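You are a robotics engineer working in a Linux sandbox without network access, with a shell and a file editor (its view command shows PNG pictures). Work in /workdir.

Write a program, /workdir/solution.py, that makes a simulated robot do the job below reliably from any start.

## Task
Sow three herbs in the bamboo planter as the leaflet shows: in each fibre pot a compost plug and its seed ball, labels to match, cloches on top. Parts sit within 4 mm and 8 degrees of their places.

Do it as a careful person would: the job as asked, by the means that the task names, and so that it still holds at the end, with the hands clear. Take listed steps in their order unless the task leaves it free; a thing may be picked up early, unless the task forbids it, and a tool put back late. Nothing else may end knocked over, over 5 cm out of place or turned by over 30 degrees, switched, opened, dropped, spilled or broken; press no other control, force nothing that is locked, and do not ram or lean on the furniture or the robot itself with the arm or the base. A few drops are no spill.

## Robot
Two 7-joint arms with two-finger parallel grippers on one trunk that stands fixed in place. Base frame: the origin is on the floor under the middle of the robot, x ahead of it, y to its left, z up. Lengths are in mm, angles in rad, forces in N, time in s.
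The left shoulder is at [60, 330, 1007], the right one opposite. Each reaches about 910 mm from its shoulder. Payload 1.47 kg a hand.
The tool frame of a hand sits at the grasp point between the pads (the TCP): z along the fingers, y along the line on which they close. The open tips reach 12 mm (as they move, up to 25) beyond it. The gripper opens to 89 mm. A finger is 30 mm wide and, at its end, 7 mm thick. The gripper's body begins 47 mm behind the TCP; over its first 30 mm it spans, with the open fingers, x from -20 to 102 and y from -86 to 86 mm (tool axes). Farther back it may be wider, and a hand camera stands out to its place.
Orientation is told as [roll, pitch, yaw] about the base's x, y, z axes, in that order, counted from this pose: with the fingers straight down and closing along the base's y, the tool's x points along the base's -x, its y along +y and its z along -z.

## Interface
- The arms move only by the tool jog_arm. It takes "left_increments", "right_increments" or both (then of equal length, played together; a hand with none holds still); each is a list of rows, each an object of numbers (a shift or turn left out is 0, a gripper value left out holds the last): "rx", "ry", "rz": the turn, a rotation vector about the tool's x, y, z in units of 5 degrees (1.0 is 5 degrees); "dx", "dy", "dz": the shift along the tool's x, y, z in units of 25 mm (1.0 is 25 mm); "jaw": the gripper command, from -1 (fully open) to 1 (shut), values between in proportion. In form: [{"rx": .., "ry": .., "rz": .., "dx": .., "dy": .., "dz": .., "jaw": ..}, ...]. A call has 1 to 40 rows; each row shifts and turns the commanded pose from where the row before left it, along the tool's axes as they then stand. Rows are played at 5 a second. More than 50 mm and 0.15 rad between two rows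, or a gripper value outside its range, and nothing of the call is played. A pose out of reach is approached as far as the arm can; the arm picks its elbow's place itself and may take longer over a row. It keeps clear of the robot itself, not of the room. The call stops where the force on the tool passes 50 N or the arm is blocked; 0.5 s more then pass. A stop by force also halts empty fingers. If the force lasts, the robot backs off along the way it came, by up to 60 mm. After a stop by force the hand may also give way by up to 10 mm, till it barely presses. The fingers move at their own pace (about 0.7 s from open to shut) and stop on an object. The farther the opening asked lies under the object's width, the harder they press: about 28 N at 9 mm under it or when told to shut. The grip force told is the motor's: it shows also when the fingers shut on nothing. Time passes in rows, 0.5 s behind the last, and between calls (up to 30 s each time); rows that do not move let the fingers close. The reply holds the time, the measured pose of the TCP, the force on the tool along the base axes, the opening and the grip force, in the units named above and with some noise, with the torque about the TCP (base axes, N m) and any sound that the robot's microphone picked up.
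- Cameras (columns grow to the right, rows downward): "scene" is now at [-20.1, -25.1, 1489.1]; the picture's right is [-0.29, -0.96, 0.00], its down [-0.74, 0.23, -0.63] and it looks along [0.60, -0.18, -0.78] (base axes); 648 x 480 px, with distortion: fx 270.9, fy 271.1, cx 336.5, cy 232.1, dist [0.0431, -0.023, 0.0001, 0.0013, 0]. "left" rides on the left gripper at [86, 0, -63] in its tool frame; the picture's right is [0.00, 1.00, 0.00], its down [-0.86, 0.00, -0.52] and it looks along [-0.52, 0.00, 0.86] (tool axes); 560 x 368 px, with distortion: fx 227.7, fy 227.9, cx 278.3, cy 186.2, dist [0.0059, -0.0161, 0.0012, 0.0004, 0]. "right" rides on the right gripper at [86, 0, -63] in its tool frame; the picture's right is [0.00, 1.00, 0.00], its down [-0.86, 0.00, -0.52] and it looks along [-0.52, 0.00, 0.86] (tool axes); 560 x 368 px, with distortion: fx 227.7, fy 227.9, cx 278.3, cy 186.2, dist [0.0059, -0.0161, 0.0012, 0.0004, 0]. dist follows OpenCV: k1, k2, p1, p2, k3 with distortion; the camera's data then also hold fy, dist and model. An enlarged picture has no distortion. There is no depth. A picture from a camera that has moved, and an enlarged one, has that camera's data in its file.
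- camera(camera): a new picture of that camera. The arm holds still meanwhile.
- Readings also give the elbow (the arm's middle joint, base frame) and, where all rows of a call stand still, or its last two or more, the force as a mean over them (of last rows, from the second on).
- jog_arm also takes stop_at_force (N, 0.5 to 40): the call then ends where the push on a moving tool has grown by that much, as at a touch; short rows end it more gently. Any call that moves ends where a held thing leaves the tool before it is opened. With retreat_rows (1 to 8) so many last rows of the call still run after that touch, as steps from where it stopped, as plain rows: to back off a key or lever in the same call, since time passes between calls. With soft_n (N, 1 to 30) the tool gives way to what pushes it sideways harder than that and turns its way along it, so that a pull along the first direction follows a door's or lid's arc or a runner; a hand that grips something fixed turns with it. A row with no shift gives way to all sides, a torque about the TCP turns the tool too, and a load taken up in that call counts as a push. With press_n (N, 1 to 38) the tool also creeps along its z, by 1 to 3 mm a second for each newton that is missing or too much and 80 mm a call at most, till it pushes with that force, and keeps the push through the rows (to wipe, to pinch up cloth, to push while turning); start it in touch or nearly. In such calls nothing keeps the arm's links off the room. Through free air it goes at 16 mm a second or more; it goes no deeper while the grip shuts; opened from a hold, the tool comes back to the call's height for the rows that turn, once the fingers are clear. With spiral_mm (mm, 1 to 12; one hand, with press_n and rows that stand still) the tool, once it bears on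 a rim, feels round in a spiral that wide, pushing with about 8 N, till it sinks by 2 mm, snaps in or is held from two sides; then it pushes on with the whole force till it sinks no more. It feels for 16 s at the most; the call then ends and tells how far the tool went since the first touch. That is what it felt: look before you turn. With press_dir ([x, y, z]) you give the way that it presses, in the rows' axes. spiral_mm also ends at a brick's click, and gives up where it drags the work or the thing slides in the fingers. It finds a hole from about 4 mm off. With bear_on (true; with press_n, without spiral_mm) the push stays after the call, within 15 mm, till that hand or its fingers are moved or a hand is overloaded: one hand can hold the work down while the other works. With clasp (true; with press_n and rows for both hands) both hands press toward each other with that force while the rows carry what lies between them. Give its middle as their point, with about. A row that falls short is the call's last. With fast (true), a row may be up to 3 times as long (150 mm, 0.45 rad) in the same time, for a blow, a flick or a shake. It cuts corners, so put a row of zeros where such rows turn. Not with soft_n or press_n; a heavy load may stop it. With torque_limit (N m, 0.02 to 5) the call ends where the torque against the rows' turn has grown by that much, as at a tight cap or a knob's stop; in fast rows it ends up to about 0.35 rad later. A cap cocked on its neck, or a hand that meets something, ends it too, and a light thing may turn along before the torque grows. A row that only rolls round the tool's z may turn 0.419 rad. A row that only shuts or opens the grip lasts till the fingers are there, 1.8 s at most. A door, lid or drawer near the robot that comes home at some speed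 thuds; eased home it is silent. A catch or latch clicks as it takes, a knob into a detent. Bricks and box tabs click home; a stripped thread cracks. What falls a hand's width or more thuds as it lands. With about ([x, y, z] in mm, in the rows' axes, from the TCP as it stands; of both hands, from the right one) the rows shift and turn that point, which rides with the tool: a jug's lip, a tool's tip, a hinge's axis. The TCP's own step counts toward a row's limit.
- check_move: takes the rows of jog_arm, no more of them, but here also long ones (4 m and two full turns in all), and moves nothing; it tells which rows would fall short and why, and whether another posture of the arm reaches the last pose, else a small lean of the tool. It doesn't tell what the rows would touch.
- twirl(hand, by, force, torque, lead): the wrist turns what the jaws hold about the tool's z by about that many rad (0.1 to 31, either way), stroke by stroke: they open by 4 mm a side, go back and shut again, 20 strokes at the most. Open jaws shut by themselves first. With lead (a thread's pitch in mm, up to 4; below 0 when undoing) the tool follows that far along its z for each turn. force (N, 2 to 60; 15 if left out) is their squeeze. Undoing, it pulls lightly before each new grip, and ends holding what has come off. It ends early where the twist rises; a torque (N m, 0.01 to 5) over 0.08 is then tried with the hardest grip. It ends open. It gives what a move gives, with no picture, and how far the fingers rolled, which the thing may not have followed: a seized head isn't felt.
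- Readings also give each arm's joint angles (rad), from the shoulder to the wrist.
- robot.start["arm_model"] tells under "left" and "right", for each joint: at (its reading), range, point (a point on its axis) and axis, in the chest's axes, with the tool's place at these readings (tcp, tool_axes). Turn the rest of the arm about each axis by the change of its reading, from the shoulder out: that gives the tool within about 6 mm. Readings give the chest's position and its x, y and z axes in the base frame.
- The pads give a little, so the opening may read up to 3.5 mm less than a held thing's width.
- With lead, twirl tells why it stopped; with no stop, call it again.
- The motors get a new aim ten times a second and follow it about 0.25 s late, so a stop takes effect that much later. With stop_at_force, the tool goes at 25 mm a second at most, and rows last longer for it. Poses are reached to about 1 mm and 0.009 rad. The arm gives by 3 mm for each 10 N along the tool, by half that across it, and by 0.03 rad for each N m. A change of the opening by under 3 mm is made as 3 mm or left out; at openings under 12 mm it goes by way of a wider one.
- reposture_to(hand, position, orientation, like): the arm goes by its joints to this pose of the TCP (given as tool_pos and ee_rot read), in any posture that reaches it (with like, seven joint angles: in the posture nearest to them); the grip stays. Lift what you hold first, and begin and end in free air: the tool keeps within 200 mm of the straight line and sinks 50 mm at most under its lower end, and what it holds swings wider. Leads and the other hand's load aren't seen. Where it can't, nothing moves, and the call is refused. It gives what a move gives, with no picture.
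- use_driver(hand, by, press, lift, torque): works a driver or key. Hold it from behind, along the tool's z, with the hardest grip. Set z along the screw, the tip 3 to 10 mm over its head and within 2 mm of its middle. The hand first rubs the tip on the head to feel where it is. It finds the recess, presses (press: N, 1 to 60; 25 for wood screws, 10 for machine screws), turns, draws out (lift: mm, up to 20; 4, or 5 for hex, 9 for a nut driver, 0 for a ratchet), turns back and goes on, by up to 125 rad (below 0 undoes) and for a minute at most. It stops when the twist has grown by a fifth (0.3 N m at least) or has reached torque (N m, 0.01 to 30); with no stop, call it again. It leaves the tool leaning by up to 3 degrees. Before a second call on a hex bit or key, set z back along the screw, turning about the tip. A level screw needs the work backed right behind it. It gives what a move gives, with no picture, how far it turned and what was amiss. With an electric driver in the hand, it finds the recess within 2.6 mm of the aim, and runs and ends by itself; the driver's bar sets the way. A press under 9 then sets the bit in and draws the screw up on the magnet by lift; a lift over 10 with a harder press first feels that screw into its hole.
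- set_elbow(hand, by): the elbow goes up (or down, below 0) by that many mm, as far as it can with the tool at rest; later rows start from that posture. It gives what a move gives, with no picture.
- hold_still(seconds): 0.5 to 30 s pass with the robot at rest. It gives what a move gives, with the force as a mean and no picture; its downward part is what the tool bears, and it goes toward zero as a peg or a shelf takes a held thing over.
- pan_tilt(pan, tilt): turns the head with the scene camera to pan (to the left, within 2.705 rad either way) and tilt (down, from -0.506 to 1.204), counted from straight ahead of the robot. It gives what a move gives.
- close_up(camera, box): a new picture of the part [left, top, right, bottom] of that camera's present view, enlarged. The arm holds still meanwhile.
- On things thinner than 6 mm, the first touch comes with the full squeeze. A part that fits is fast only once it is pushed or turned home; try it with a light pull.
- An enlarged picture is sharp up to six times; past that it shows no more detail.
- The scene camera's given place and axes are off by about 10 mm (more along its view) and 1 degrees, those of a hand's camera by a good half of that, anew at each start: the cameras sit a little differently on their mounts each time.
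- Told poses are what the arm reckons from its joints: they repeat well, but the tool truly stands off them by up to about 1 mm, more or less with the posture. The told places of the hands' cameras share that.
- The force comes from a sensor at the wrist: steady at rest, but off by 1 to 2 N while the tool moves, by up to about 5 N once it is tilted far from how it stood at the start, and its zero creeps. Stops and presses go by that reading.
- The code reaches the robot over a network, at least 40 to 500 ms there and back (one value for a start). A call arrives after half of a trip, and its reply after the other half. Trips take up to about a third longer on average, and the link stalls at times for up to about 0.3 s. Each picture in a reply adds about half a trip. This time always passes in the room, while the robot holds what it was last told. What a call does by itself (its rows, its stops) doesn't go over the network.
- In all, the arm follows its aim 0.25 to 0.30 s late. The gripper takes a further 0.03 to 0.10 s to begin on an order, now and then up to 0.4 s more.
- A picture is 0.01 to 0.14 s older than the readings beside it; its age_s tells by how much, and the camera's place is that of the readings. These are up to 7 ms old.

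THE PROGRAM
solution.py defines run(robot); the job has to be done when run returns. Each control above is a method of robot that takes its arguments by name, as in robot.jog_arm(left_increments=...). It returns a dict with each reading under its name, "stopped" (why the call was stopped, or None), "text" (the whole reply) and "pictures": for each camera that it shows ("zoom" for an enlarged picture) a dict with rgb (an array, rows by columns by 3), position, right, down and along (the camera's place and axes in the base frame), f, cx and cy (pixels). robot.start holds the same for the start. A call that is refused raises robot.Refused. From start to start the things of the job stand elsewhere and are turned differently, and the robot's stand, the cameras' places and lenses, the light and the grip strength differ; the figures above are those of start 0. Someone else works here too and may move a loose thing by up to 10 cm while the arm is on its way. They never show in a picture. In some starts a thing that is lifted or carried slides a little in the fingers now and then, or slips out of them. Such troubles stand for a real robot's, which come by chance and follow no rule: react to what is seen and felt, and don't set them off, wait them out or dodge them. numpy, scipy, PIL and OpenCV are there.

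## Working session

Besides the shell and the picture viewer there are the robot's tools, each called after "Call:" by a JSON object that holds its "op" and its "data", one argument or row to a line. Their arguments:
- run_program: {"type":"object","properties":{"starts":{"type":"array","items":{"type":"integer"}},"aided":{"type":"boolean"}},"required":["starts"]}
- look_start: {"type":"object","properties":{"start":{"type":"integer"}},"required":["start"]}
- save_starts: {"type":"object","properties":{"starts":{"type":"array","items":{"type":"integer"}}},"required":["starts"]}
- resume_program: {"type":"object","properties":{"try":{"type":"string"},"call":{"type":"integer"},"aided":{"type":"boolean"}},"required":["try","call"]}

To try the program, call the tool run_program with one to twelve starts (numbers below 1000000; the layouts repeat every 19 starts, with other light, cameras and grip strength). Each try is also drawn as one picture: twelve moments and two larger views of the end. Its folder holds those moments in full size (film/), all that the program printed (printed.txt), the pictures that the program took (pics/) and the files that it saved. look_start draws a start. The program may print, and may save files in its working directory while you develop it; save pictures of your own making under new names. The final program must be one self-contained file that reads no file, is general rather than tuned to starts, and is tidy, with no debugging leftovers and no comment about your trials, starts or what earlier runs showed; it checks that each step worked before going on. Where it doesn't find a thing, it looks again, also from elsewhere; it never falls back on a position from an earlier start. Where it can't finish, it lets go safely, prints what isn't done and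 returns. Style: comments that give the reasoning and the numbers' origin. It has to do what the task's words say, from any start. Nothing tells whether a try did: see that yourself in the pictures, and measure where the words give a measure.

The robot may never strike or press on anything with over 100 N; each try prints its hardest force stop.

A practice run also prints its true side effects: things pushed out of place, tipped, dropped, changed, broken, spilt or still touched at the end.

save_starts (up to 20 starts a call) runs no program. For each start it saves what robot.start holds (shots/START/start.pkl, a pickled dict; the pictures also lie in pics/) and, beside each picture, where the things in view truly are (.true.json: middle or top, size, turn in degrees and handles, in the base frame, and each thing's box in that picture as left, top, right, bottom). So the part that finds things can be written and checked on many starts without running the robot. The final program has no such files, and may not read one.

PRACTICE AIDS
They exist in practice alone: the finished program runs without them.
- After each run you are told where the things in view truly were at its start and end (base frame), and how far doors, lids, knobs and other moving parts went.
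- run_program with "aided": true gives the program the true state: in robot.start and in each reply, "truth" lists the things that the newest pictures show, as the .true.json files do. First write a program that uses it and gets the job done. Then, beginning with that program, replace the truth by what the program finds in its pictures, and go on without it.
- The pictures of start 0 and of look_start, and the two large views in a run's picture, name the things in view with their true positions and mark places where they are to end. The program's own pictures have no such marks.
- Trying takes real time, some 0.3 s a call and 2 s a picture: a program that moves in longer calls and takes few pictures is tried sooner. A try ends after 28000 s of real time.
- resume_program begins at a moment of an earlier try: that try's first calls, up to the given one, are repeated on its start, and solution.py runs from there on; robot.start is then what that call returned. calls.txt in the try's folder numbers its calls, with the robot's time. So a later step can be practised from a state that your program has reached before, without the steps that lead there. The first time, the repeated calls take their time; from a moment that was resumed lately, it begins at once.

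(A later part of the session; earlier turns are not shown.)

```bash
cd /workdir && cat src/a_head.py src/d_arm.py
```

```text
"""Sow three herbs in the bamboo planter, in the leaflet's order: pots, compost plugs,
seed balls, labels, cloches.

The right arm does the work and the left one is parked.  The head camera gives a first
survey.  The hand camera, calibrated on the planter, measures each part just before it is
gripped, again in the hand over its place, and once more after it has been let go.
Lengths are in mm, forces in N, headings and pitches in degrees, in the base frame.
"""
import contextlib
import copy
import functools
import itertools
from dataclasses import dataclass, field

import cv2
import numpy as np
from scipy.ndimage import map_coordinates, maximum_filter
from scipy.optimize import least_squares
from scipy.spatial.transform import Rotation

UP = np.array([0.0, 0.0, 1.0])

# The planter in its own frame: origin in the middle of its top, x along it from the first
# herb to the last, y towards the label slots.  Sizes are taken from enlarged pictures.
PLANTER_HALF = np.array([138.0, 58.15])
PLANTER_HEIGHT = 34.0
STATIONS = (-88.0, 0.0, 88.0)
WELL_Y, WELL_RADIUS = -10.8, 25.6
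SLOT_Y, SLOT_HALF = 46.15, np.array([8.8, 1.8])
BLOCK_HALF, BLOCK_HEIGHT = np.array([75.0, 15.0]), 30.0  # the block that holds the labels
TABLE_Z = 740.0  # for the head camera's survey; the hand camera then measures it

# The leaflet's board, 428 x 303 and leaning back by 31 degrees, from the middle of its foot.
LEAFLET = np.array([[-214.0, 0, 0], [214.0, 0, 0], [214.0, 156.0, 260.0], [-214.0, 156.0, 260.0]])


# ---------------------------------------------------------------------------- geometry

def turn(axis, degrees):
    return Rotation.from_euler(axis, degrees, degrees=True).as_matrix()


def unit(v):
    return v / np.linalg.norm(v, axis=-1, keepdims=True)


def wrap(degrees):
    return (degrees + 180.0) % 360.0 - 180.0


def bearing(v):
    return float(np.degrees(np.arctan2(v[1], v[0])))


@dataclass
class Pose:
    """A place and a set of axes (the columns of R)."""
    p: np.ndarray
    R: np.ndarray = field(default_factory=lambda: np.eye(3))

    def __call__(self, points):
        return np.asarray(points, float) @ self.R.T + self.p

    def __matmul__(self, other):
        return Pose(self(other.p), self.R @ other.R)

    def inverse(self):
        return Pose(-self.R.T @ self.p, self.R.T)

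    def shifted(self, by):
        return Pose(self.p + np.asarray(by, float), self.R)

    def nudged(self, step, pivot=(0.0, 0.0, 0.0)):
        """Shifted by step[:3] and turned by step[3:] (degrees) about a point of its own."""
        spin = Rotation.from_rotvec(step[3:], degrees=True).as_matrix()
        centre = self(pivot)
        return Pose(centre + step[:3] + spin @ (self.p - centre), spin @ self.R)

    @property
    def yaw(self):
        return bearing(self.R[:, 0])

    @property
    def tilt(self):
        return float(np.degrees(np.arccos(np.clip(self.R[2, 2], -1.0, 1.0))))


def upright(x, y, z, yaw=0.0):
    return Pose(np.array([x, y, z], float), turn("z", yaw))


def circle(radius, z, count=48, centre=(0.0, 0.0)):
    a = np.linspace(0.0, 2 * np.pi, count, endpoint=False)
    return np.column_stack([centre[0] + radius * np.cos(a), centre[1] + radius * np.sin(a),
                            np.full(count, float(z))])


def lathe(*rings):
    """Points of a round body, from (radius, height) pairs."""
    return np.vstack([circle(radius, z) for radius, z in rings])


def rectangle(half, z=0.0, centre=(0.0, 0.0)):
    signs = np.array([[-1, -1], [1, -1], [1, 1], [-1, 1]])
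    return np.column_stack([signs * half + centre, np.full(4, float(z))])


def box_corners(low, high):
    return np.array([[x, y, z] for x in (low[0], high[0]) for y in (low[1], high[1])
                     for z in (low[2], high[2])], float)


def trace(loop, spacing):
    """Evenly spread points on a closed polygon, and the direction of travel at each."""
    sides = np.roll(loop, -1, axis=0) - loop
    ends = np.cumsum(np.linalg.norm(sides, axis=1))
    count = max(8, int(ends[-1] / spacing))
    along = (np.arange(count) + 0.5) * ends[-1] / count
    side = np.searchsorted(ends, along)
    ahead = unit(sides[side])
    return loop[side] + sides[side] - ahead * (ends[side] - along)[:, None], ahead


# ---------------------------------------------------------------------------- the hand

FULL_OPENING = 89.0
SHOULDER = np.array([60.0, -330.0, 1007.0])
FINGERS_DOWN = np.diag([-1.0, 1.0, -1.0])


def hand_axes(heading, pitch):
    """Fingers down, then leant by pitch towards the camera's side.  At heading 0 the
    camera is on the robot's side of the hand."""
    return turn("z", heading) @ turn("y", pitch) @ FINGERS_DOWN


def fingertip(opening):
    """How far the tips reach beyond the TCP: they swing on 55 mm links, from 12 mm when
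    wide open to 25 mm at an opening of 18 mm."""
    return np.sqrt(55.0 ** 2 - (opening / 2 - 9.0) ** 2) - 30.0


def hand_boxes(opening):
    """The hand as boxes (low corner, high corner) in the tool frame; the first six are the
    fingers and their links.  Measured on pictures of the hand from the side."""
    tip, half = fingertip(opening), opening / 2
    elbow = 58.0 + 0.32 * opening
    boxes = []
    for near, far, wide, top, bottom in ((half, half + 7.0, 15.0, tip - 42.0, tip),
                                         (half, half + 14.0, 15.0, tip - 47.0, tip - 14.0),
                                         (half, elbow, 18.0, -90.0, tip - 45.0)):
        boxes.append(((-wide, near, top), (wide, far, bottom)))
        boxes.append(((-wide, -far, top), (wide, -near, bottom)))
    boxes.append(((-22.0, -52.0, -77.0), (22.0, 52.0, -47.0)))     # body
    boxes.append(((-40.0, -52.0, -160.0), (40.0, 52.0, -77.0)))
    boxes.append(((20.0, -18.0, -110.0), (103.0, 18.0, -47.0)))    # camera and bracket
    boxes.append(((-52.0, -52.0, -290.0), (52.0, 52.0, -160.0)))   # wrist
    return boxes


def clearance(tool, boxes, points):
    """The least distance from boxes that ride with the tool to any of the points."""
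    local = tool.inverse()(points)[:, None]
    low, high = np.array(boxes).transpose(1, 0, 2)
    return float(np.linalg.norm(np.maximum(np.maximum(low - local, local - high), 0), axis=2).min())


def lowest(tool, boxes):
    return min(tool(box_corners(*box))[:, 2].min() for box in boxes)


@dataclass
class Stance:
    """A pose of the hand with its fingers closing along a level line."""
    p: np.ndarray
    heading: float
    pitch: float = 0.0

    def __post_init__(self):
        # The last joint cannot swing the camera past the side of the shoulder.  Counting
        # headings from there makes each turn take the way round that is open.
        self.outward = bearing(self.p - SHOULDER)
        self.heading = self.outward + (self.heading - self.outward) % 360.0

    @classmethod
    def of(cls, pose):
        return cls(pose.p, bearing(pose.R[:, 1]) - 90.0,
                   float(np.degrees(np.arctan2(pose.R[2, 0], -pose.R[2, 2]))))

    @property
    def pose(self):
        return Pose(self.p, hand_axes(self.heading, self.pitch))

    def raised(self, by):
        return Stance(self.p + by * UP, self.heading, self.pitch)

    def aside(self, by):
        return Stance(self.pose([0.0, by, 0.0]), self.heading, self.pitch)

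    def spare_reach(self):
        """How much farther the arm could stretch.  From the arm's model: 649 mm from the
        shoulder to a wrist joint that lies 247 mm behind the TCP and 76 mm off its axis."""
        if abs(self.heading - self.outward - 180.0) > 150.0:
            return -np.inf
        axis = self.pose.R[:, 2]
        wrist = self.p - 247.0 * axis - SHOULDER
        along = wrist @ axis
        return 649.0 - np.hypot(along, np.linalg.norm(wrist - along * axis) - 76.0)

    def steps_to(self, goal, pace):
        """Stances on the straight way, at most pace mm and 7 degrees apart."""
        shift, swing, tip = goal.p - self.p, goal.heading - self.heading, goal.pitch - self.pitch
        count = int(max(np.linalg.norm(shift) / pace, np.hypot(swing, tip) / 7.0)) + 1
        return [Stance(self.p + t * shift, self.heading + t * swing, self.pitch + t * tip)
                for t in np.arange(1, count + 1) / count]


# ---------------------------------------------------------------------------- the robot

class Setback(Exception):
    """A step did not work; the job may go on after a new look."""


class NoWay(Setback):
    """No way to a stance is both free and within reach; nothing has moved."""


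def read_pose(reply, hand):
    return Pose(np.array(reply[f"{hand}_tool_pos"], float),
                Rotation.from_euler("xyz", reply[f"{hand}_ee_rot"]).as_matrix() @ FINGERS_DOWN)


def rows_through(start, poses):
    """Rows for jog_arm, in its units of 25 mm and 5 degrees."""
    rows = []
    for before, pose in zip([start] + poses, poses):
        step = before.inverse() @ pose
        values = np.r_[step.p / 25.0, Rotation.from_matrix(step.R).as_rotvec(degrees=True) / 5.0]
        rows.append(dict(zip(("dx", "dy", "dz", "rx", "ry", "rz"), values.tolist())))
    return rows


class Arm:
    """The right arm, its gripper and its camera."""

    def __init__(self, robot):
        self.robot = robot
        self.read(robot.start)
        self.aim = self.tool
        self.lens = View(robot.start["pictures"]["right"])
        self.camera_in_tool = self.tool.inverse() @ self.lens.told
        self.mount, self.gains = None, 1.0  # set by the calibration
        self.load, self.grip = None, None   # the part in the hand and its pose there
        self.source = None                  # the stance at which it was taken

    def read(self, reply):
        self.tool = read_pose(reply, "right")
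        self.opening, self.squeeze = reply["right_grip_width"], reply["right_grip_force"]
        joints = reply["right_joint angles"]
        self.twisted = joints[2] < -1.0 or joints[5] < 0.0  # upper arm rolled in, wrist flipped
        return reply.get("stopped")

    @property
    def stance(self):
        return Stance.of(self.tool)

    def take_home_posture(self):
        """Elbow up and wrist unflipped, off to the right where the head sees past the arm.
        From this posture all of the table is reached without a change of branch."""
        self.read(self.robot.reposture_to(
            hand="right", position=[400.0, -560.0, 1100.0], orientation=[0.0, 0.0, 1.05],
            like=[-1.0, -0.2, 0.4, 1.9, 0.1, 1.5, 1.5]))
        self.aim = self.tool

    def set_jaws(self, opening):
        if abs(opening - self.opening) > 1.0:
            self.read(self.robot.jog_arm(
                right_increments=[{"jaw": float(1.0 - 2.0 * opening / FULL_OPENING)}]))

    def holds_something(self):
        """Empty fingers reach the opening asked without force, or shut on each other.  A soft
        pot can make the force flicker, so a low reading is taken again."""
        if self.squeeze < 1.5:
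            self.read(self.robot.hold_still(seconds=0.5))
        return self.squeeze > 1.5 and self.opening > 1.0

    def move(self, *goals, pace=40.0, touch=None):
        """Go straight from goal to goal and come to rest.  With touch, stop at that force.
        Returns whether the way was free."""
        poses = [step.pose for start, goal in zip((self.stance,) + goals, goals)
                 for step in start.steps_to(goal, pace)]
        poses += poses[-1:] * 2
        limit = {} if touch is None else {"stop_at_force": touch}
        while poses:
            # Rows go on from the last aim.  The joints stick within some 0.6 mm of it, so
            # only half of the last miss is made up for: all of it would set them hunting.
            miss = self.aim.inverse() @ self.tool
            half = Rotation.from_rotvec(Rotation.from_matrix(miss.R).as_rotvec() / 2).as_matrix()
            rows = rows_through(self.aim @ Pose(miss.p / 2, half), poses[:40])
            stopped = self.read(self.robot.jog_arm(right_increments=rows, **limit))
            self.aim = poses[:40][-1]
            if not stopped and np.linalg.norm(self.aim.p - self.tool.p) > 15.0:
                # The arm also halts where its elbow nears the trunk; raising that frees it.
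                stopped = True
                self.read(self.robot.set_elbow(hand="right", by=200.0))
            if stopped:
                self.aim = self.tool
            if self.load and not self.holds_something():
                raise Setback(f"the {self.load} slipped out of the fingers")
            if stopped:
                return False
            poses = poses[40:]
        return True

    def slide(self, way, force):
        """Shift the tool by way while it presses on what it touches with that force."""
        poses = [self.tool.shifted(share * way) for share in (0, 0, 0.25, 0.5, 0.75, 1, 1, 1)]
        self.read(self.robot.jog_arm(right_increments=rows_through(self.tool, poses),
                                     press_n=force))
        self.aim = self.tool

    def settle_at(self, goal, within=1.0, point=(0.0, 0.0, 0.0), along=np.eye(3)):
        """Bring a point of the tool to where it is at goal, to within so much along those
        directions.  A touch of 8 N, well over the sensor's drift in motion, calls that off."""
        for _ in range(6):
            miss = goal.pose(point) - self.tool(point)
            if np.linalg.norm(along @ miss) < within and np.linalg.norm(miss) < 1.5 \
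                    and np.linalg.norm(goal.p - self.tool.p) < 1.5:
                return
            if not self.move(goal, pace=10.0, touch=8.0):
                raise Setback("the hand was stopped on its way")
        if np.linalg.norm(goal.p - self.tool.p) > 3.0:
            raise Setback("the hand did not get to its place")

    def look(self, at=None, span=None):
        """A picture from the hand: all of its view, or span mm of it round a point."""
        if at is None:
            picture = self.robot.camera(camera="right")["pictures"]["right"]
        else:
            self.lens.camera = self.tool @ self.camera_in_tool @ (self.mount or Pose(np.zeros(3)))
            picture = close_up(self.robot, "right", self.lens, at, span)
        view = View(picture, self.mount, self.gains)
        self.tool = view.told @ self.camera_in_tool.inverse()
        for box in hand_boxes(self.opening)[:6]:
            view.hide(self.tool(box_corners(*box)), 2.0 if self.mount else 7.0)
        return view


def close_up(robot, camera, view, at, span):
    """An enlarged picture of what lies within span mm round a point of that camera's view."""
    size = view.size * np.clip(span * view.scale(at) / view.size[0], 1 / 6, 1.0)
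    corner = np.clip(view.project(at) - size / 2, 0, view.size - size)
    box = [int(v) for v in np.r_[corner, corner + size]]
    return robot.close_up(camera=camera, box=box)["pictures"]["zoom"]


def park_left_arm(robot):
    """Straight out to its own side, at a height where nothing stands."""
    start = read_pose(robot.start, "left")
    goal = np.array([400.0, 330.0, 1100.0])
    count = int(np.linalg.norm(goal - start.p) / 40.0) + 1
    poses = [start.shifted((goal - start.p) * (i + 1) / count) for i in range(count)]
    robot.jog_arm(left_increments=rows_through(start, poses))
```

```bash
cd /workdir && sed -n 1,420p src/e_job.py
```

```text
# ---------------------------------------------------------------------------- the table

STEPS = (Pot, Plug, Ball, Label, Cloche)  # the leaflet's order


def grid(corners, spacing):
    """Points all over the parallelogram with those four corners."""
    a, b = corners[1] - corners[0], corners[3] - corners[0]
    s, t = np.meshgrid(*[np.linspace(0, 1, int(np.linalg.norm(v) / spacing) + 2) for v in (a, b)])
    return corners[0] + s.reshape(-1, 1) * a + t.reshape(-1, 1) * b


class Table:
    """What is known to stand on the table."""

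    def __init__(self, planter):
        self.planter = planter
        self.leaflet = None
        self.herbs = list(HERBS)
        self.parts = []
        self.block = None  # corners of the top of the block that holds the labels
        self.spots = []    # places that are known to be on the table

    @property
    def z(self):
        return self.planter.p[2] - PLANTER_HEIGHT

    @property
    def empty(self):
        return all(part.station is None for part in self.parts)

    def seat(self, kind, station):
        return self.planter @ upright(STATIONS[station], *kind.seat)

    def colour(self, kind, station):
        return self.herbs[station] if kind in (Ball, Label) else None

    def like(self, kind, colour):
        return [p for p in self.parts if isinstance(p, kind) and p.colour is colour]

    def lacks(self, kind, colour):
        """How many such parts are not accounted for."""
        return (1 if colour else len(STATIONS)) - len(self.like(kind, colour))

    def placed(self, kind, station):
        return next((p for p in self.parts if isinstance(p, kind) and p.station == station), None)

    def candidates(self, kind, station):
        """The loose parts that may go to that station, or only those that lie in its way.  The
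        nearest comes first, so that none stands under its path; a fallen one comes last, when
        there is more room round it."""
        parts = self.like(kind, self.colour(kind, station))
        loose = sorted((p for p in parts if p.station is None),
                       key=lambda p: (p.fallen, self.miss(p, station)))
        return [p for p in loose if self.miss(p, station) < 65.0] or loose

    def obstacles(self, without=()):
        clouds = [self.planter(grid(rectangle(PLANTER_HALF), 12.0))]
        clouds += [p.pose(p.body[::1 + len(p.body) // 60]) for p in self.parts if p not in without]
        if self.leaflet:
            clouds.append(self.leaflet(grid(LEAFLET, 16.0)))
        if self.block is not None:
            clouds.append(grid(self.block, 10.0))
        return np.vstack(clouds)

    def note_layout(self):
        """What the parts tell as they are laid out: the labels show where their block is,
        and the table surely runs on between the pots and the plugs."""
        labels = [p.pose.p for p in self.parts if isinstance(p, Label)]
        if len(labels) > 1:
            frame = upright(*np.mean(labels, axis=0)[:2], self.z, bearing(labels[1] - labels[0]))
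            self.block = frame(rectangle(BLOCK_HALF, BLOCK_HEIGHT))
        places = [p.pose.p for p in self.parts if isinstance(p, (Pot, Plug))]
        self.spots = [(a + b) / 2 for a, b in itertools.combinations_with_replacement(places, 2)]

    def free_poses(self, part, tilt, swings):
        """The part on five spots with 60 mm round them at least, tilted in those directions as
        counted from the way out from the shoulder.  From 90 mm of room on, it counts for more
        that a spot is central, away from the table's edges."""
        points, centre = self.obstacles([part]), np.mean(self.spots, axis=0)

        def room(spot):
            return np.linalg.norm((points - spot)[:, :2], axis=1).min()

        spots = sorted((spot for spot in self.spots if room(spot) > 60.0),
                       key=lambda s: 0.2 * np.linalg.norm(s - centre) - min(room(s), 90.0))[:5]
        poses = [part.laid(spot, bearing(spot - SHOULDER) + swing, tilt)
                 for spot in spots for swing in swings]
        return [pose.shifted((self.z - pose(part.body)[:, 2].min()) * UP) for pose in poses]

    def uncluttered(self, view, keep=()):
        """The picture without the leaflet's drawings and the known parts, but for those kinds."""
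        return view.without([p.pose(p.body) for p in self.parts if not isinstance(p, keep)]
                            + ([self.leaflet(LEAFLET)] if self.leaflet else []))

    def showing(self, part, view):
        """The picture without the pots and cloches that stand in front of that part."""
        def distance(other):
            return np.linalg.norm(other.middle - view.camera.p)

        return view.without([p.pose(p.body) for p in self.parts
                             if isinstance(p, (Pot, Cloche)) and distance(p) < distance(part)])

    def beside_planter(self, part, pose):
        """How far the part's middle is outside the planter's border."""
        middle = self.planter.inverse()(pose([0.0, 0.0, part.height / 2]))
        return (np.abs(middle[:2]) - PLANTER_HALF).max()

    def could_hold(self, part, pose):
        """Whether a part can really be there: in reach, on the table or on something low that
        stands there, and not inside the planter, whose wells and coloured dots look like parts."""
        beside = self.beside_planter(part, pose)
        over_table = pose(part.body)[:, 2].min() - self.z
        return (np.linalg.norm(pose.p - SHOULDER) < 1020.0
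                and -6.0 < over_table < (18.0 if beside > 150.0 else 80.0)
                and (pose([0.0, 0.0, part.height / 2])[2] > self.planter.p[2] or beside > 5.0))

    def footing(self, part, pose):
        """The way up to the level that the part rests on, or None if there is none within 6 mm."""
        levels = [self.z, self.z + part.stand]
        if self.beside_planter(part, pose) < 5.0:
            levels.append(self.planter.p[2])
        gap = min(np.array(levels) - pose(part.body)[:, 2].min(), key=abs)
        return gap if abs(gap) < 6.0 else None

    def notice(self, views, kind, colour):
        """Add the parts of one kind that these pictures show standing as they were laid out."""
        part, level = kind(colour), np.r_[self.planter.p[:2], self.z + kind.stand]
        sightings = [(fit.match ** 4 * view.scale(fit.pose.p), fit.pose) for view in views
                     for fit in find_standing(view, part, level, 560.0)
                     if self.could_hold(part, fit.pose)]
        # A place counts by all the sightings near it, and the sharpest of those tells the pose.
        while sightings and self.lacks(kind, colour):
            near = np.array([[np.linalg.norm(a.p - b.p) < 20.0 for _, a in sightings]
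                             for _, b in sightings])
            group = near[np.argmax(near @ [weight for weight, _ in sightings])]
            best = max((s for s, member in zip(sightings, group) if member), key=lambda s: s[0])
            self.parts.append(kind(colour, best[1]))
            sightings = [s for s, member in zip(sightings, group) if not member]

    def notice_stray(self, views, kind, colour, near):
        """Add one such part that these two pictures show, wherever and however it has come to
        rest.  Returns whether there was one."""
        part = kind(colour)
        for station in range(len(STATIONS)):
            if self.colour(kind, station) is colour and not self.placed(kind, station) \
                    and self.try_seat(views, part, station):
                self.parts.append(part)
                return True
        # A label may lean on a pot, and then shows in front of it.
        views = [self.uncluttered(view, (Pot, Plug) if kind is Label else ()) for view in views]
        found = []
        for part in [kind(colour)] + ([FlatLabel(colour)] if kind is Label else []):
            guesses = self.in_wells(part) if kind is Pot else []
            for z in (self.z + part.stand / 2, self.planter.p[2]):
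                guesses += guess_stray(views[0], part, np.r_[near[:2], z], 320.0)
            # From above, a pot or a plug shows only its rim, as it would on its head in mid-air.
            found += [(fit.match - 0.1 * (self.footing(part, fit.pose) is None), fit.pose, part)
                      for fit in find_stray(views, part, guesses)
                      if self.could_hold(part, fit.pose)]
        if found:
            _, pose, part = max(found, key=lambda sighting: sighting[0])
            if isinstance(part, FlatLabel):
                pose = part.right_way_round(views, pose)
            part.pose, part.stray = self.at_rest(part, pose), True
            self.parts.append(part)
        return bool(found)

    def in_wells(self, pot):
        """Rough poses for a pot that has caught in a free well, where its colour does not stand
        out.  A fit closes in on it from 20 degrees off."""
        return [pot.laid(self.planter([x, WELL_Y, 20.0]), direction, tilt)
                for station, x in enumerate(STATIONS) if not self.placed(Pot, station)
                for direction in range(0, 360, 45) for tilt in (35.0, 70.0)]

    def at_rest(self, part, pose):
        """A pose that was measured from afar, set right on the level that the part rests on."""
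        for tilt in (0.0, part.lying, 180.0):
            if tilt is not None and abs(pose.tilt - tilt) < STRAIGHT and type(part) is not Label:
                pose = part.laid(pose([0.0, 0.0, part.height / 2]), bearing(pose.R[:, 2]), tilt)
        return pose.shifted((self.footing(part, pose) or 0.0) * UP)

    def try_seat(self, views, part, station):
        """Measure the part at that station; returns whether it shows there.  It counts as in
        place within 3 mm and 6 degrees, which leaves the rest of the task's 4 mm and 8 degrees
        for the error of measuring.  A slot leaves a label less play than that, and what lies
        deep in a pot cannot be taken out again."""
        seat, part.sunk = self.seat(part, station), part.buried
        moves = freedom(4, 4, 0.5, 0.4 * part.lean)
        fit = max((part.fit(views, seat.shifted(by), moves, 5.0)
                   for by in [np.zeros(3), *circle(3.0, 0.0, 5)]), key=lambda fit: fit.match)
        if fit.match < part.least_seated or fit.seen < 0.3:
            return False
        part.pose = fit.pose
        limit = 4.5 if isinstance(part, Label) else 3.0
        if part.holder or self.miss(part, station) < limit and fit.pose.tilt < 6.0:
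            part.station = station
        part.stray = part.station is None
        return True

    def miss(self, part, station):
        return float(np.linalg.norm((part.middle - self.seat(part, station).p)[:2]))

    def move_planter(self, x, y, yaw):
        pose = upright(x, y, self.planter.p[2], yaw)
        shift = pose @ self.planter.inverse()
        for part in self.parts:
            if part.station is not None:
                part.pose = shift @ part.pose
        self.planter = pose

    def track_planter(self, view):
        """Take the planter's place from this picture, which takes out the error of the arm's
        posture.  Returns whether it shows within a few millimetres of where it was."""
        view, outline = self.uncluttered(view), planter_outline(self.empty)
        fit = fit_outline([view], outline, self.planter, freedom(2, 2, yaw=1), (5, 3, 1.5, 1))

        def crosswise(view, pose):  # the long edges would also match after a push along them
            return [edge.where(abs(edge.ahead[:, 1]) > 0.7) for edge in outline(view, pose)]

        ends = fit_outline([view], crosswise, fit.pose, freedom(0.1), (1.5,))
        if fit.match < 0.55 or ends.match < 0.15 and ends.seen > 0.08:
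            return False
        self.move_planter(*fit.pose.p[:2], fit.pose.yaw)
        return True

    def recover_planter(self, view):
        """The same, in a wide picture, for a planter that may have been pushed farther.  That
        does not turn it round, and with pots in its wells its front is hard to tell."""
        before = self.planter
        fit = find_planter(view, before.p, 280.0, self.empty)
        for pose in [fit.pose, before] if fit else [before]:
            self.move_planter(*pose.p[:2], before.yaw + wrap(2.0 * (pose.yaw - before.yaw)) / 2.0)
            if self.track_planter(view):
                return True
        return False


# ---------------------------------------------------------------------------- the job

@dataclass
class Plan:
    grip: Pose
    take: Stance
    put: Stance
    seats: bool  # whether it ends in the planter rather than on a free spot


class Sower:
    # Where the hand looks from: x, y and z in the planter's frame, heading against the
    # planter's, pitch.  Each shows the planter and, beyond it, one side of the table.  The
    # four headings and the two pitches set the camera's mount apart from the planter's place.
    LOOKOUTS = ((0, -70, 176, 90, 0), (-110, -30, 190, 180, 20), (0, -50, 226, 270, 25),
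                (20, -50, 200, 340, 0))

    def __init__(self, robot):
        self.robot = robot
        self.arm = Arm(robot)
        self.table = None
        self.shaken = False  # whether a setback may have moved the planter

    # ---- finding things

    def lookouts(self):
        planter = self.table.planter
        stances = [Stance(planter([x, y, z]), planter.yaw + heading, pitch)
                   for x, y, z, heading, pitch in self.LOOKOUTS]
        return [Stance(s.p, s.outward + np.clip(s.heading - s.outward, 35.0, 325.0), s.pitch)
                for s in stances]

    def look_from_head(self):
        """The head's pictures and the planter in them.  The head turns if it is not in view."""
        ahead = np.array([600.0, -100.0, TABLE_Z + PLANTER_HEIGHT])
        for pan in (None, -0.3, 0.2, -0.8):
            if pan is not None:
                self.robot.pan_tilt(pan=pan, tilt=0.85)
            wide = View(self.robot.camera(camera="scene")["pictures"]["scene"])
            near = View(close_up(self.robot, "scene", wide, ahead + [0, -100, 0], 1000.0))
            fit = find_planter(near, ahead, 500.0) or find_planter(wide, ahead, 500.0)
            if fit:
                return wide, near, fit.pose
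        raise Setback("the planter is nowhere to be seen")

    def survey(self):
        """Find the planter, calibrate the hand camera on it, and find everything else."""
        arm = self.arm
        arm.take_home_posture()
        wide, near, rough = self.look_from_head()
        table = self.table = Table(upright(*rough.p[:2], TABLE_Z + PLANTER_HEIGHT, rough.yaw))
        table.leaflet = find_leaflet(wide, rough)
        sightings, close, around = [], [], []
        for stance in self.lookouts():
            self.travel(stance, margin=40.0)
            view = arm.look(table.planter.p, 360.0)
            fit = find_planter(view, table.planter.p, 220.0)
            if fit:
                fit = fit_outline([view], planter_outline(True), fit.pose, freedom(5, 5, 5, 1, 1),
                                  (1.5, 1.0, 1.0))
                sightings.append((view.told, view.told.inverse() @ fit.pose))
                close.append(view)
            around.append(arm.look())
        if len(sightings) < 3:
            raise Setback("the hand camera does not find the planter")
        mount, planter, misfit = solve_mount(sightings)
        if misfit.max() > 5.0:
            raise Setback("the planter moved while it was being measured")

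        arm.mount, table.planter = mount, planter
        for view in close + around:
            view.camera = view.told @ mount
        for view in (wide, near):
            view.camera = planter @ rough.inverse() @ view.told
        arm.gains = white_balance(close[0], planter)
        near.rebalance(white_balance(near, planter))
        for view in close + around:
            view.rebalance(arm.gains)
        table.leaflet = find_leaflet(wide, planter)
        table.herbs = next(filter(None, (read_herbs(v, planter) for v in close)), table.herbs)
        views = [table.uncluttered(view) for view in [near] + around]
        for kind in STEPS:
            for colour in HERBS if kind in (Ball, Label) else (None,):
                table.notice(views, kind, colour)
        table.note_layout()

    def outlooks(self, place, swing):
        """Two stances 70 mm apart from which the camera has that place 270 mm ahead of it, or
        None.  At swing 0 it is on the hand's far side; more pitch then keeps the wrist in reach."""
        heading, camera = bearing(place - SHOULDER) + 180.0 + swing, self.arm.camera_in_tool
        points = self.table.obstacles()
        for pitch in (20.0, 35.0, 50.0):
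            middle = Stance(place - hand_axes(heading, pitch) @ camera([0.0, 0.0, 270.0]),
                            heading, pitch)
            pair = middle.aside(-35.0), middle.aside(35.0)
            if all(s.spare_reach() > 5.0 and self.room(s, FULL_OPENING, points) > 15.0
                   for s in pair):
                return pair
        return None

    def search(self, kind, colour, near):
        """Look for the parts of that kind that are not accounted for: from three sides round the
        place near which one was last, then round the planter and beyond either end of it."""
        table = self.table
        places = [near] + [table.planter([x, -60.0, 0.0]) for x in (0.0, -270.0, 270.0)]
        for place, swing in itertools.product(places, (0.0, -80.0, 80.0)):
            place = np.r_[place[:2], table.z + 25.0]
            views = []
            with contextlib.suppress(NoWay):
                for outlook in self.outlooks(place, swing) or ():
                    self.travel(outlook, margin=60.0)  # the lost part may stand on the planter
                    self.arm.set_jaws(FULL_OPENING)
                    views.append(self.arm.look())
            self.untwist()
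            while len(views) == 2 and table.notice_stray(views, kind, colour, place):
                if not table.lacks(kind, colour):
                    return

    def watch_planter(self, view):
        if not self.table.track_planter(view) and not self.table.recover_planter(self.arm.look()):
            raise Setback("the planter is not where it was")

    def look_for_planter(self):
        """Measure it anew, from a lookout that shows all of it."""
        for stance in self.lookouts():
            with contextlib.suppress(NoWay):
                self.travel(stance, margin=60.0)
                if self.table.recover_planter(self.arm.look()):
                    self.shaken = False
                    return
        raise Setback("the planter is nowhere to be seen")

    # ---- planning

    @staticmethod
    def ways(start, goal):
        """Ways up, across and down, the lowest and shortest first.  Some bow towards the
        shoulder, which leads round the leaflet and keeps a high way within reach.  The last
        ones slope, for an end at which the arm cannot reach the other end's height."""
        low, high = sorted((start.p[2], goal.p[2]))
        heights = [*np.arange(high, high + 200.0, 10.0), *np.arange(low, high, 20.0)]
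        for z, bow in sorted(itertools.product(heights, (0.0, 80.0, 160.0)),
                             key=lambda way: (way[0] < high, 3.0 * abs(way[0] - high) + way[1])):
            up, over = (end.raised(max(z - end.p[2], 0.0)) for end in (start, goal))
            middle = (up.p + over.p) / 2
            middle += bow * unit((SHOULDER - middle) * [1.0, 1.0, 0.0])
            heading, pitch = (up.heading + over.heading) / 2, (up.pitch + over.pitch) / 2
            yield up, Stance(middle, heading, pitch), over

    def travel(self, goal, margin=12.0):
        """Go there by the first way that clears everything by margin, or else by the most.
        The last 40 mm down are left to settle_at, which feels its way."""
        arm, start = self.arm, self.arm.stance
        points = self.table.obstacles([arm.load])
        if self.room(goal, arm.opening, points) <= 0.0:
            raise NoWay("there is no room for the hand")
        if np.linalg.norm(goal.p - start.p) + 2 * abs(goal.heading - start.heading) > 12.0:
            bodies = [(Pose(np.zeros(3)), hand_boxes(arm.opening))]
            if arm.load:
                bodies.append((arm.grip, [(arm.load.body.min(axis=0), arm.load.body.max(axis=0))]))
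            most, best = 5.0, None
            for up, middle, over in self.ways(start, goal):
                steps = up.steps_to(middle, 20.0) + middle.steps_to(over, 20.0)
                if min(step.spare_reach() for step in steps) < 0.0:
                    continue
                room = min(clearance(step.pose @ place, boxes, points)
                           for step in [up] + steps for place, boxes in bodies)
                if room > most + 1.0:
                    near = goal.raised(min(over.p[2] - goal.p[2], 40.0))
                    most, best = room, (up, up, middle, over, over, near)
                if most > margin:
                    break
            if best is None:
                raise NoWay("there is no free way")
            if not arm.move(*best, pace=30.0 if arm.load else 40.0):
                raise Setback("the hand was stopped on its way")
        arm.settle_at(goal, 1.5)

    def room(self, stance, opening, points):
        """How far the hand keeps from those points and, but for its fingertips, from the table.
```

```bash
cd /workdir && sed -n 420,790p src/e_job.py
```

```text
        """How far the hand keeps from those points and, but for its fingertips, from the table.
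        That counts fourfold, since its height is known much better than the places of things."""
        boxes = hand_boxes(opening)
        return min(clearance(stance.pose, boxes, points),
                   4.0 * (lowest(stance.pose, boxes[2:]) - self.table.z))

    @staticmethod
    def stance_for(pose, grip, heading):
        """The stance at which a part that is held with that grip has that pose."""
        axis = turn("z", -heading) @ pose.R[:, 2]
        pitch = np.degrees(np.arctan2(grip.R[0, 2], -grip.R[2, 2]) + np.arctan2(axis[0], axis[2]))
        return Stance(pose.p - hand_axes(heading, pitch) @ grip.p, heading, float(wrap(pitch)))

    def best_stance(self, part, pose, grip, opening, carry, points):
        """(cost, stance) of the best heading to hold the part there and to raise it to the
        height carry.  With the camera over the planter's far end the hand sees along all of it."""
        options = []
        for heading in part.headings(pose):
            stance = self.stance_for(pose, grip, heading)
            both = stance, stance.raised(max(carry - pose.p[2], 0.0))
            if min(s.spare_reach() for s in both) < 10.0 or not -38.0 < stance.pitch < 66.0:
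                continue
            room = min(self.room(s, opening, points) for s in both)
            if room > 1.0:
                swing = abs(wrap(heading - self.table.planter.yaw - 180.0))
                cost = 4.0 * max(0.0, 12.0 - room) + 0.25 * abs(stance.pitch) + 0.05 * swing
                options.append((cost, stance))
        return min(options, key=lambda option: option[0], default=(np.inf, None))

    def best_plan(self, part, grips, goals, station=None):
        """The cheapest way to bring the part to one of the goals with one of the grips, or None.
        The hand pitches only as far as the reach, the neighbours or the part's tilt call for."""
        table, source = self.table, part.straightened()
        if isinstance(part, FlatLabel):  # the fingertips may touch what it lies on
            source = source.shifted(4.0 * UP)
        at_source = table.obstacles([part])
        # The fingers end just over the pot that takes a plug or a ball.
        inside = part.holder and station is not None
        at_goal = table.obstacles([part] + [p for p in table.parts
                                            if inside and p.station == station])
        carry = table.planter.p[2] + (95.0 if isinstance(part, (Cloche, Label)) else 50.0)
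        least, plan = np.inf, None
        for grip in grips:
            first, take = self.best_stance(part, source, grip, part.jaws[0], carry, at_source)
            for goal in goals if first < least else []:
                second, put = self.best_stance(part, goal, grip, part.jaws[2], carry, at_goal)
                if first + second < least:
                    least, plan = first + second, Plan(grip, take, put, station is not None)
        return plan

    def plan(self, part, station):
        """A fallen part is first stood up on a free spot; a label cannot stand, and goes straight
        to its slot.  If it lies awkwardly for that, it is laid down again across the arm's way.
        One on its head is taken low and tipped 12 degrees past its balance, onto its side."""
        table, any_way = self.table, (0.0, 90.0, 180.0, 270.0)
        seat = [table.seat(part, station).shifted(part.drop * UP)]
        if not part.fallen:
            pitches = sorted(range(-25 if part.pose.tilt > STRAIGHT else 0, 60, 5), key=abs)
            return self.best_plan(part, [part.grip(pitch) for pitch in pitches], seat, station)
        if part.pose.tilt > UPTURNED:
            height = part.height - part.bite[1] - 5.0
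            choices = [(height, table.free_poses(part, 117.0, any_way), None)]
        else:
            standing = table.free_poses(part, part.slant, any_way if part.slant else (0.0,))
            best = (seat, station) if isinstance(part, Label) else (standing, None)
            choices = [(part.holds[0], *best)]
            for tilt in (part.lying, part.pose.tilt):  # or let go as it leans, to fall flat
                across = table.free_poses(part, tilt, (90.0, 270.0))
                choices += [(height, across, None) for height in part.holds]
        plans = (self.best_plan(part, [part.righting_grip(pitch, height)
                                       for pitch in range(-180, 180, 3)], goals, place)
                 for height, goals, place in choices)
        plan = next(filter(None, plans), None)
        return plan or (self.plan_lifting_out(part) if isinstance(part, Plug) else None)

    def plan_lifting_out(self, plug):
        """A way to bring a plug that is hemmed in to a free spot, just as it lies, or None."""
        plug.hemmed_in = True
        grips = [plug.righting_grip(pitch, plug.height / 2) for pitch in range(-30, 31, 5)]
        plan = self.best_plan(plug, grips, self.table.free_poses(plug, 0.0, (0.0,)))
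        plug.hemmed_in = plan is not None
        return plan

    # ---- taking and putting

    def look_from_side(self, part, over):
        """A second picture, which tells how a stray part rests and how a label is turned.  The
        list is empty if there is no room for the hand on either side."""
        def leeway(stance):
            return min(stance.spare_reach(), self.room(stance, self.arm.opening, points))

        points = self.table.obstacles()
        for rise in (0.0, 30.0, 60.0):
            side = max((over.raised(rise).aside(by) for by in (-60.0, 60.0)), key=leeway)
            if leeway(side) > 10.0:
                self.travel(side)
                return [self.table.showing(part, self.arm.look(part.middle, 170.0))]
        return []

    def take(self, part, grip, heading):
        """Look at the part from just over it until it shows where it is expected, grip it and
        lift it clear."""
        arm = self.arm
        arm.set_jaws(part.jaws[0])
        grasp = self.stance_for(part.straightened(), grip, heading)
        hover = 17.0 + part.pose(part.body)[:, 2].max() - lowest(grasp.pose, hand_boxes(part.width))
        doubtful = isinstance(part, Label) or part.stray
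        slanting = self.look_from_side(part, grasp.raised(hover)) if doubtful else []
        for _ in range(6):
            self.travel(grasp.raised(hover))
            view = self.table.showing(part, arm.look(part.middle, 150.0))
            fit = part.locate([view] + slanting, part.pose, 8.0)
            if fit.match < part.least_match:
                raise Setback(f"the {part} is not where it was")
            part.pose, before = fit.pose, grasp
            heading = min(part.headings(part.straightened()),
                          key=lambda h: abs(wrap(h - before.heading)))
            grasp = self.stance_for(part.straightened(), grip, heading)
            if np.linalg.norm(grasp.p - before.p) + 0.2 * abs(grasp.heading - before.heading) < 1.5:
                break
        else:
            raise Setback(f"the {part} does not stay still")

        # For a flat label the fingers go on till they touch what it lies on, if that is near.
        flat = isinstance(part, FlatLabel)
        arm.move(grasp.raised(-5.0 if flat else 0.0), pace=6.0, touch=4.0)
        if arm.tool.p[2] > grasp.p[2] + (8.0 if flat else 4.5):
            raise Setback(f"the fingers met something on the way down to the {part}")
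        if isinstance(part, Pot):
            arm.set_jaws(62.0)  # a short last stroke does not hit the thin wall
        arm.set_jaws(part.jaws[1])
        if not arm.holds_something() or arm.opening > part.width + 5.0:
            arm.set_jaws(part.jaws[0])
            raise Setback(f"the fingers did not close on the {part}")
        arm.load, arm.source = part, arm.stance
        arm.grip = arm.tool.inverse() @ grasp.pose @ grip
        part.sunk, part.held = 0.0, True
        if not arm.move(arm.stance.raised(34.0), pace=12.0):
            raise Setback(f"the {part} did not come up with the hand")

    def measure_load(self, view):
        """The pads keep the part between them, but it may have slid or turned there."""
        arm, part = self.arm, self.arm.load
        expected = arm.tool @ arm.grip
        across = arm.tool.R[:, 1]
        ahead, zero = np.cross(across, UP), np.zeros(3)
        sink = 0.3 if isinstance(part, Label) else 2.0  # seen edge on, a label shows no size
        moves = [np.r_[3.0 * ahead, zero], np.r_[3.0 * across, zero], np.r_[sink * UP, zero]]
        if not isinstance(part, Ball):
            moves.append(np.r_[zero, 3.0 * across])
        if isinstance(part, (Label, Plug)):  # a plug may lie along one pad with its taper
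            moves.append(np.r_[zero, (3.0 if isinstance(part, Plug) else 0.5) * ahead])
        fit = max((part.fit([view], expected, moves, reach, part.pinch) for reach in (3.0, 10.0)),
                  key=lambda fit: fit.match)
        if fit.match < 0.5:
            raise Setback(f"the {part} is not in the fingers as it should be")
        # Half hidden by the fingers, a round part is measured to some 1 mm along the line of
        # sight.  A smaller change than twice that says less than the look before the grip.
        shift = fit.pose.p - expected.p
        steady = np.hypot(shift @ ahead, shift[2]) < 2.0 and not isinstance(part, Label)
        part.pose = expected.shifted((shift @ across) * across) if steady else fit.pose
        arm.grip = arm.tool.inverse() @ part.pose

    def target(self, part, station):
        """The pose to bring the part to.  A plug or a ball has at least 1.4 mm of play in what
        takes it; 1 mm of that is used to make up for the miss of that part."""
        seat = self.table.seat(part, station)
        if part.holder is None:
            return seat
        miss = (self.table.placed(part.holder, station).middle - seat.p) * [1.0, 1.0, 0.0]
        return seat.shifted(miss * max(0.0, 1.0 - 1.0 / (np.linalg.norm(miss) + 1e-6)))

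    def line_up(self, part, station, heading, aside):
        """Hold the part just over its way in, by a picture that shows both it and the planter.
        Returns the stance that would seat it."""
        arm, table = self.arm, self.table
        label, lift = isinstance(part, Label), part.entry + 7.0
        last = None
        for _ in range(4):
            target = self.target(part, station).shifted(aside * table.planter.R[:, 1])
            heading = min(part.headings(target), key=lambda h: abs(wrap(h - heading)))
            seated = self.stance_for(target, arm.grip, heading)
            # A label would hide its slot from the camera, so it is held back for the picture.
            back = turn("z", heading) @ [16.0 if label else 0.0, 0.0, 0.0]
            outlook = Stance(seated.p + back + lift * UP, heading, seated.pitch)
            if last and np.linalg.norm(outlook.pose(arm.grip.p) - last.pose(arm.grip.p)) < 2.5:
                break
            self.travel(outlook)
            last = outlook
            view = arm.look(target.p + (lift + 8.0) * UP, 210.0)
            self.measure_load(view)
            self.watch_planter(view)
        else:
            raise Setback(f"the {part} does not stay still")
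        if label:
            arm.settle_at(seated.raised(lift), 0.35, arm.grip.p, table.planter.R[:, 1])
        else:
            arm.settle_at(seated.raised(lift), 0.7, arm.grip.p, np.eye(3)[:2])
        return seated

    def put(self, part, station, heading):
        """Lower the part into its place until it touches down, and let it go."""
        arm = self.arm
        # A label has 0.8 mm of play in its slot: if it lands beside it, feel to either side.
        for aside in (0.0, 0.0, 0.7, -0.7, 1.4, -1.4):
            seated = self.line_up(part, station, heading, aside)
            goal = seated.raised(part.drop)
            if not arm.move(goal, pace=4.0, touch=3.0) and isinstance(part, Label) \
                    and arm.tool.p[2] < seated.p[2] + part.entry - 3.5:
                arm.move(goal, pace=4.0, touch=8.0)  # its point is in, and rubs on the slot's end
            if arm.tool.p[2] < goal.p[2] + 8.0:  # on any rim it would have stopped far higher
                break
            arm.move(seated.raised(part.entry + 7.0), pace=12.0)
        else:
            raise Setback(f"the {part} does not go into its place")
        self.release(part, self.table.seat(part, station))

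    def set_down(self, part, stance):
        """Lower the part onto a free spot until it touches the table, and let it go."""
        arm = self.arm
        self.travel(stance.raised(34.0))
        for _ in range(3):  # well over the table, a jolt may have passed for the touch
            if arm.tool.p[2] > stance.p[2] + 8.0:
                arm.move(stance.raised(-4.0), pace=4.0, touch=3.0)
        self.release(part, arm.tool @ arm.grip)

    def release(self, part, pose):
        arm = self.arm
        arm.set_jaws(part.jaws[2])
        arm.load, part.held, part.pose = None, False, pose
        clear = pose(part.body)[:, 2].max() + 20.0 - lowest(arm.tool, hand_boxes(arm.opening))
        arm.move(arm.stance.raised(max(clear, 45.0)), pace=15.0)

    def centre(self, part, station):
        """A plug may bounce aside as it lands, or as its ball does.  The fingertips fit into the
        pot beside the plug's hollow; they press on the plug lightly and slide it."""
        arm, outlook = self.arm, self.arm.stance
        opening = 20.0 if isinstance(part, Ball) else 12.0
        top = self.table.seat(Plug, station)([0.0, 0.0, Plug().height])
        way = (top - part.middle) * [1.0, 1.0, 0.0]
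        # Half of the way lies on either side of the middle, which keeps them off the pot's wall.
        start = Stance(top - way / 2 + fingertip(opening) * UP, outlook.heading)
        arm.set_jaws(opening)
        arm.settle_at(start.raised(20.0))
        arm.move(start.raised(-4.0), pace=4.0, touch=2.0)
        arm.slide(way, 4.0)
        arm.move(arm.stance.raised(20.0), outlook, pace=12.0)
        arm.set_jaws(part.jaws[2])

    def inspect(self, part, station):
        """Measure the part in its place, and centre it if it lies in a pot and is off.  A plug
        is held to 1.8 mm, since its ball has 1.4 mm of play in it."""
        limit = {Plug: 1.8, Ball: 2.8}.get(type(part), np.inf)
        for corrections_left in (3, 2, 1, 0):
            view = self.arm.look(part.middle, 210.0)
            self.watch_planter(view)
            if not self.table.try_seat([view], part, station):
                raise Setback(f"the {part} is not in its place")
            if self.table.miss(part, station) < limit or not corrections_left:
                return
            self.centre(part, station)

    def let_go(self):
        """After a setback: return what the hand holds to where it was taken, and rise clear."""
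        arm, part = self.arm, self.arm.load
        if part is not None:
            try:
                if arm.holds_something():
                    self.travel(arm.source.raised(34.0))
                    arm.move(arm.source, pace=4.0, touch=3.0)
            except Setback:
                if arm.holds_something():  # no way back: set it down on what is under it
                    foot = (arm.tool @ arm.grip).p[2]
                    arm.load = None
                    arm.move(arm.stance.raised(self.table.z - foot), pace=4.0, touch=3.0)
            arm.load = None
            arm.set_jaws(part.jaws[2])
        if self.table and arm.tool.p[2] < self.table.z + 150.0:
            arm.move(arm.stance.raised(self.table.z + 150.0 - arm.tool.p[2]), pace=15.0)

    def untwist(self):
        """A steep pitch can take the wrist through its straight pose, and work near the robot can
        do the same to the shoulder.  Neither branch reaches the whole table.  The way back by
        the joints starts over the leaflet's height."""
        arm = self.arm
        if arm.twisted:
            high = arm.stance.raised(self.table.z + 330.0 - arm.tool.p[2])
            arm.move(Stance(high.p + 0.15 * (SHOULDER - high.p) * [1.0, 1.0, 0.0],
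                            high.heading, high.pitch))
            if arm.tool.p[2] > self.table.z + 250.0:
                with contextlib.suppress(self.robot.Refused):
                    arm.take_home_posture()

    def fill(self, kind, station):
        """Bring a part of that kind to the station, in six attempts at most."""
        table = self.table
        colour, last_seen = table.colour(kind, station), None
        for _ in range(6):
            part = None
            try:
                self.untwist()
                if self.shaken:
                    self.look_for_planter()
                if table.lacks(kind, colour):
                    self.search(kind, colour, self.arm.tool.p if last_seen is None else last_seen)
                if table.placed(kind, station):
                    return
                plans = ((p, self.plan(p, station)) for p in table.candidates(kind, station))
                part, plan = next((pair for pair in plans if pair[1]), (None, None))
                if part is None:
                    print(f"The hand finds no {kind(colour)} that it can get at.")
                    return
                self.take(part, plan.grip, plan.take.heading)
                if plan.seats:
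                    self.put(part, station, plan.put.heading)
                    self.inspect(part, station)
                    if part.station == station:
                        return
                    continue
                self.set_down(part, plan.put)
            except Setback as setback:
                print(f"Station {station + 1}: {setback}.")
                self.let_go()
                self.shaken = True
            if part is not None:  # only a new search tells how it has come to rest
                table.parts.remove(part)
                last_seen = self.arm.tool.p

    def sow(self):
        for attempts_left in (2, 1, 0):
            try:
                self.survey()
                break
            except Setback:
                if not attempts_left:
                    raise
        table = self.table
        for kind in STEPS:
            # The far station first, so that nothing is carried over what is already there.
            source = [p.pose.p for p in table.parts if isinstance(p, kind)] or [table.planter.p]
            order = (0, 1, 2) if table.planter.inverse()(np.mean(source, axis=0))[0] > 0 \
                else (2, 1, 0)
            for station in order * 2:  # a part that was hemmed in may be free the second time
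                if not table.placed(kind, station):
                    self.fill(kind, station)
            if not all(table.placed(kind, station) for station in order):
                break  # the next step would cover up what is missing
        self.untwist()
        self.travel(self.lookouts()[1])

    def report(self):
        for kind in STEPS:
            for station in range(len(STATIONS)):
                part = self.table and self.table.placed(kind, station)
                if not part:
                    print(f"Not done: the {kind.name} at station {station + 1}.")
                elif self.table.miss(part, station) > 4.0:
                    print(f"Not done: the {part} at station {station + 1} sits "
                          f"{self.table.miss(part, station):.1f} mm off its place.")


def run(robot):
    sower = Sower(robot)
    try:
        park_left_arm(robot)
        sower.sow()
    except (Setback, robot.Refused) as reason:
        print(f"Giving up: {reason}")
        sower.let_go()
    sower.report()
```

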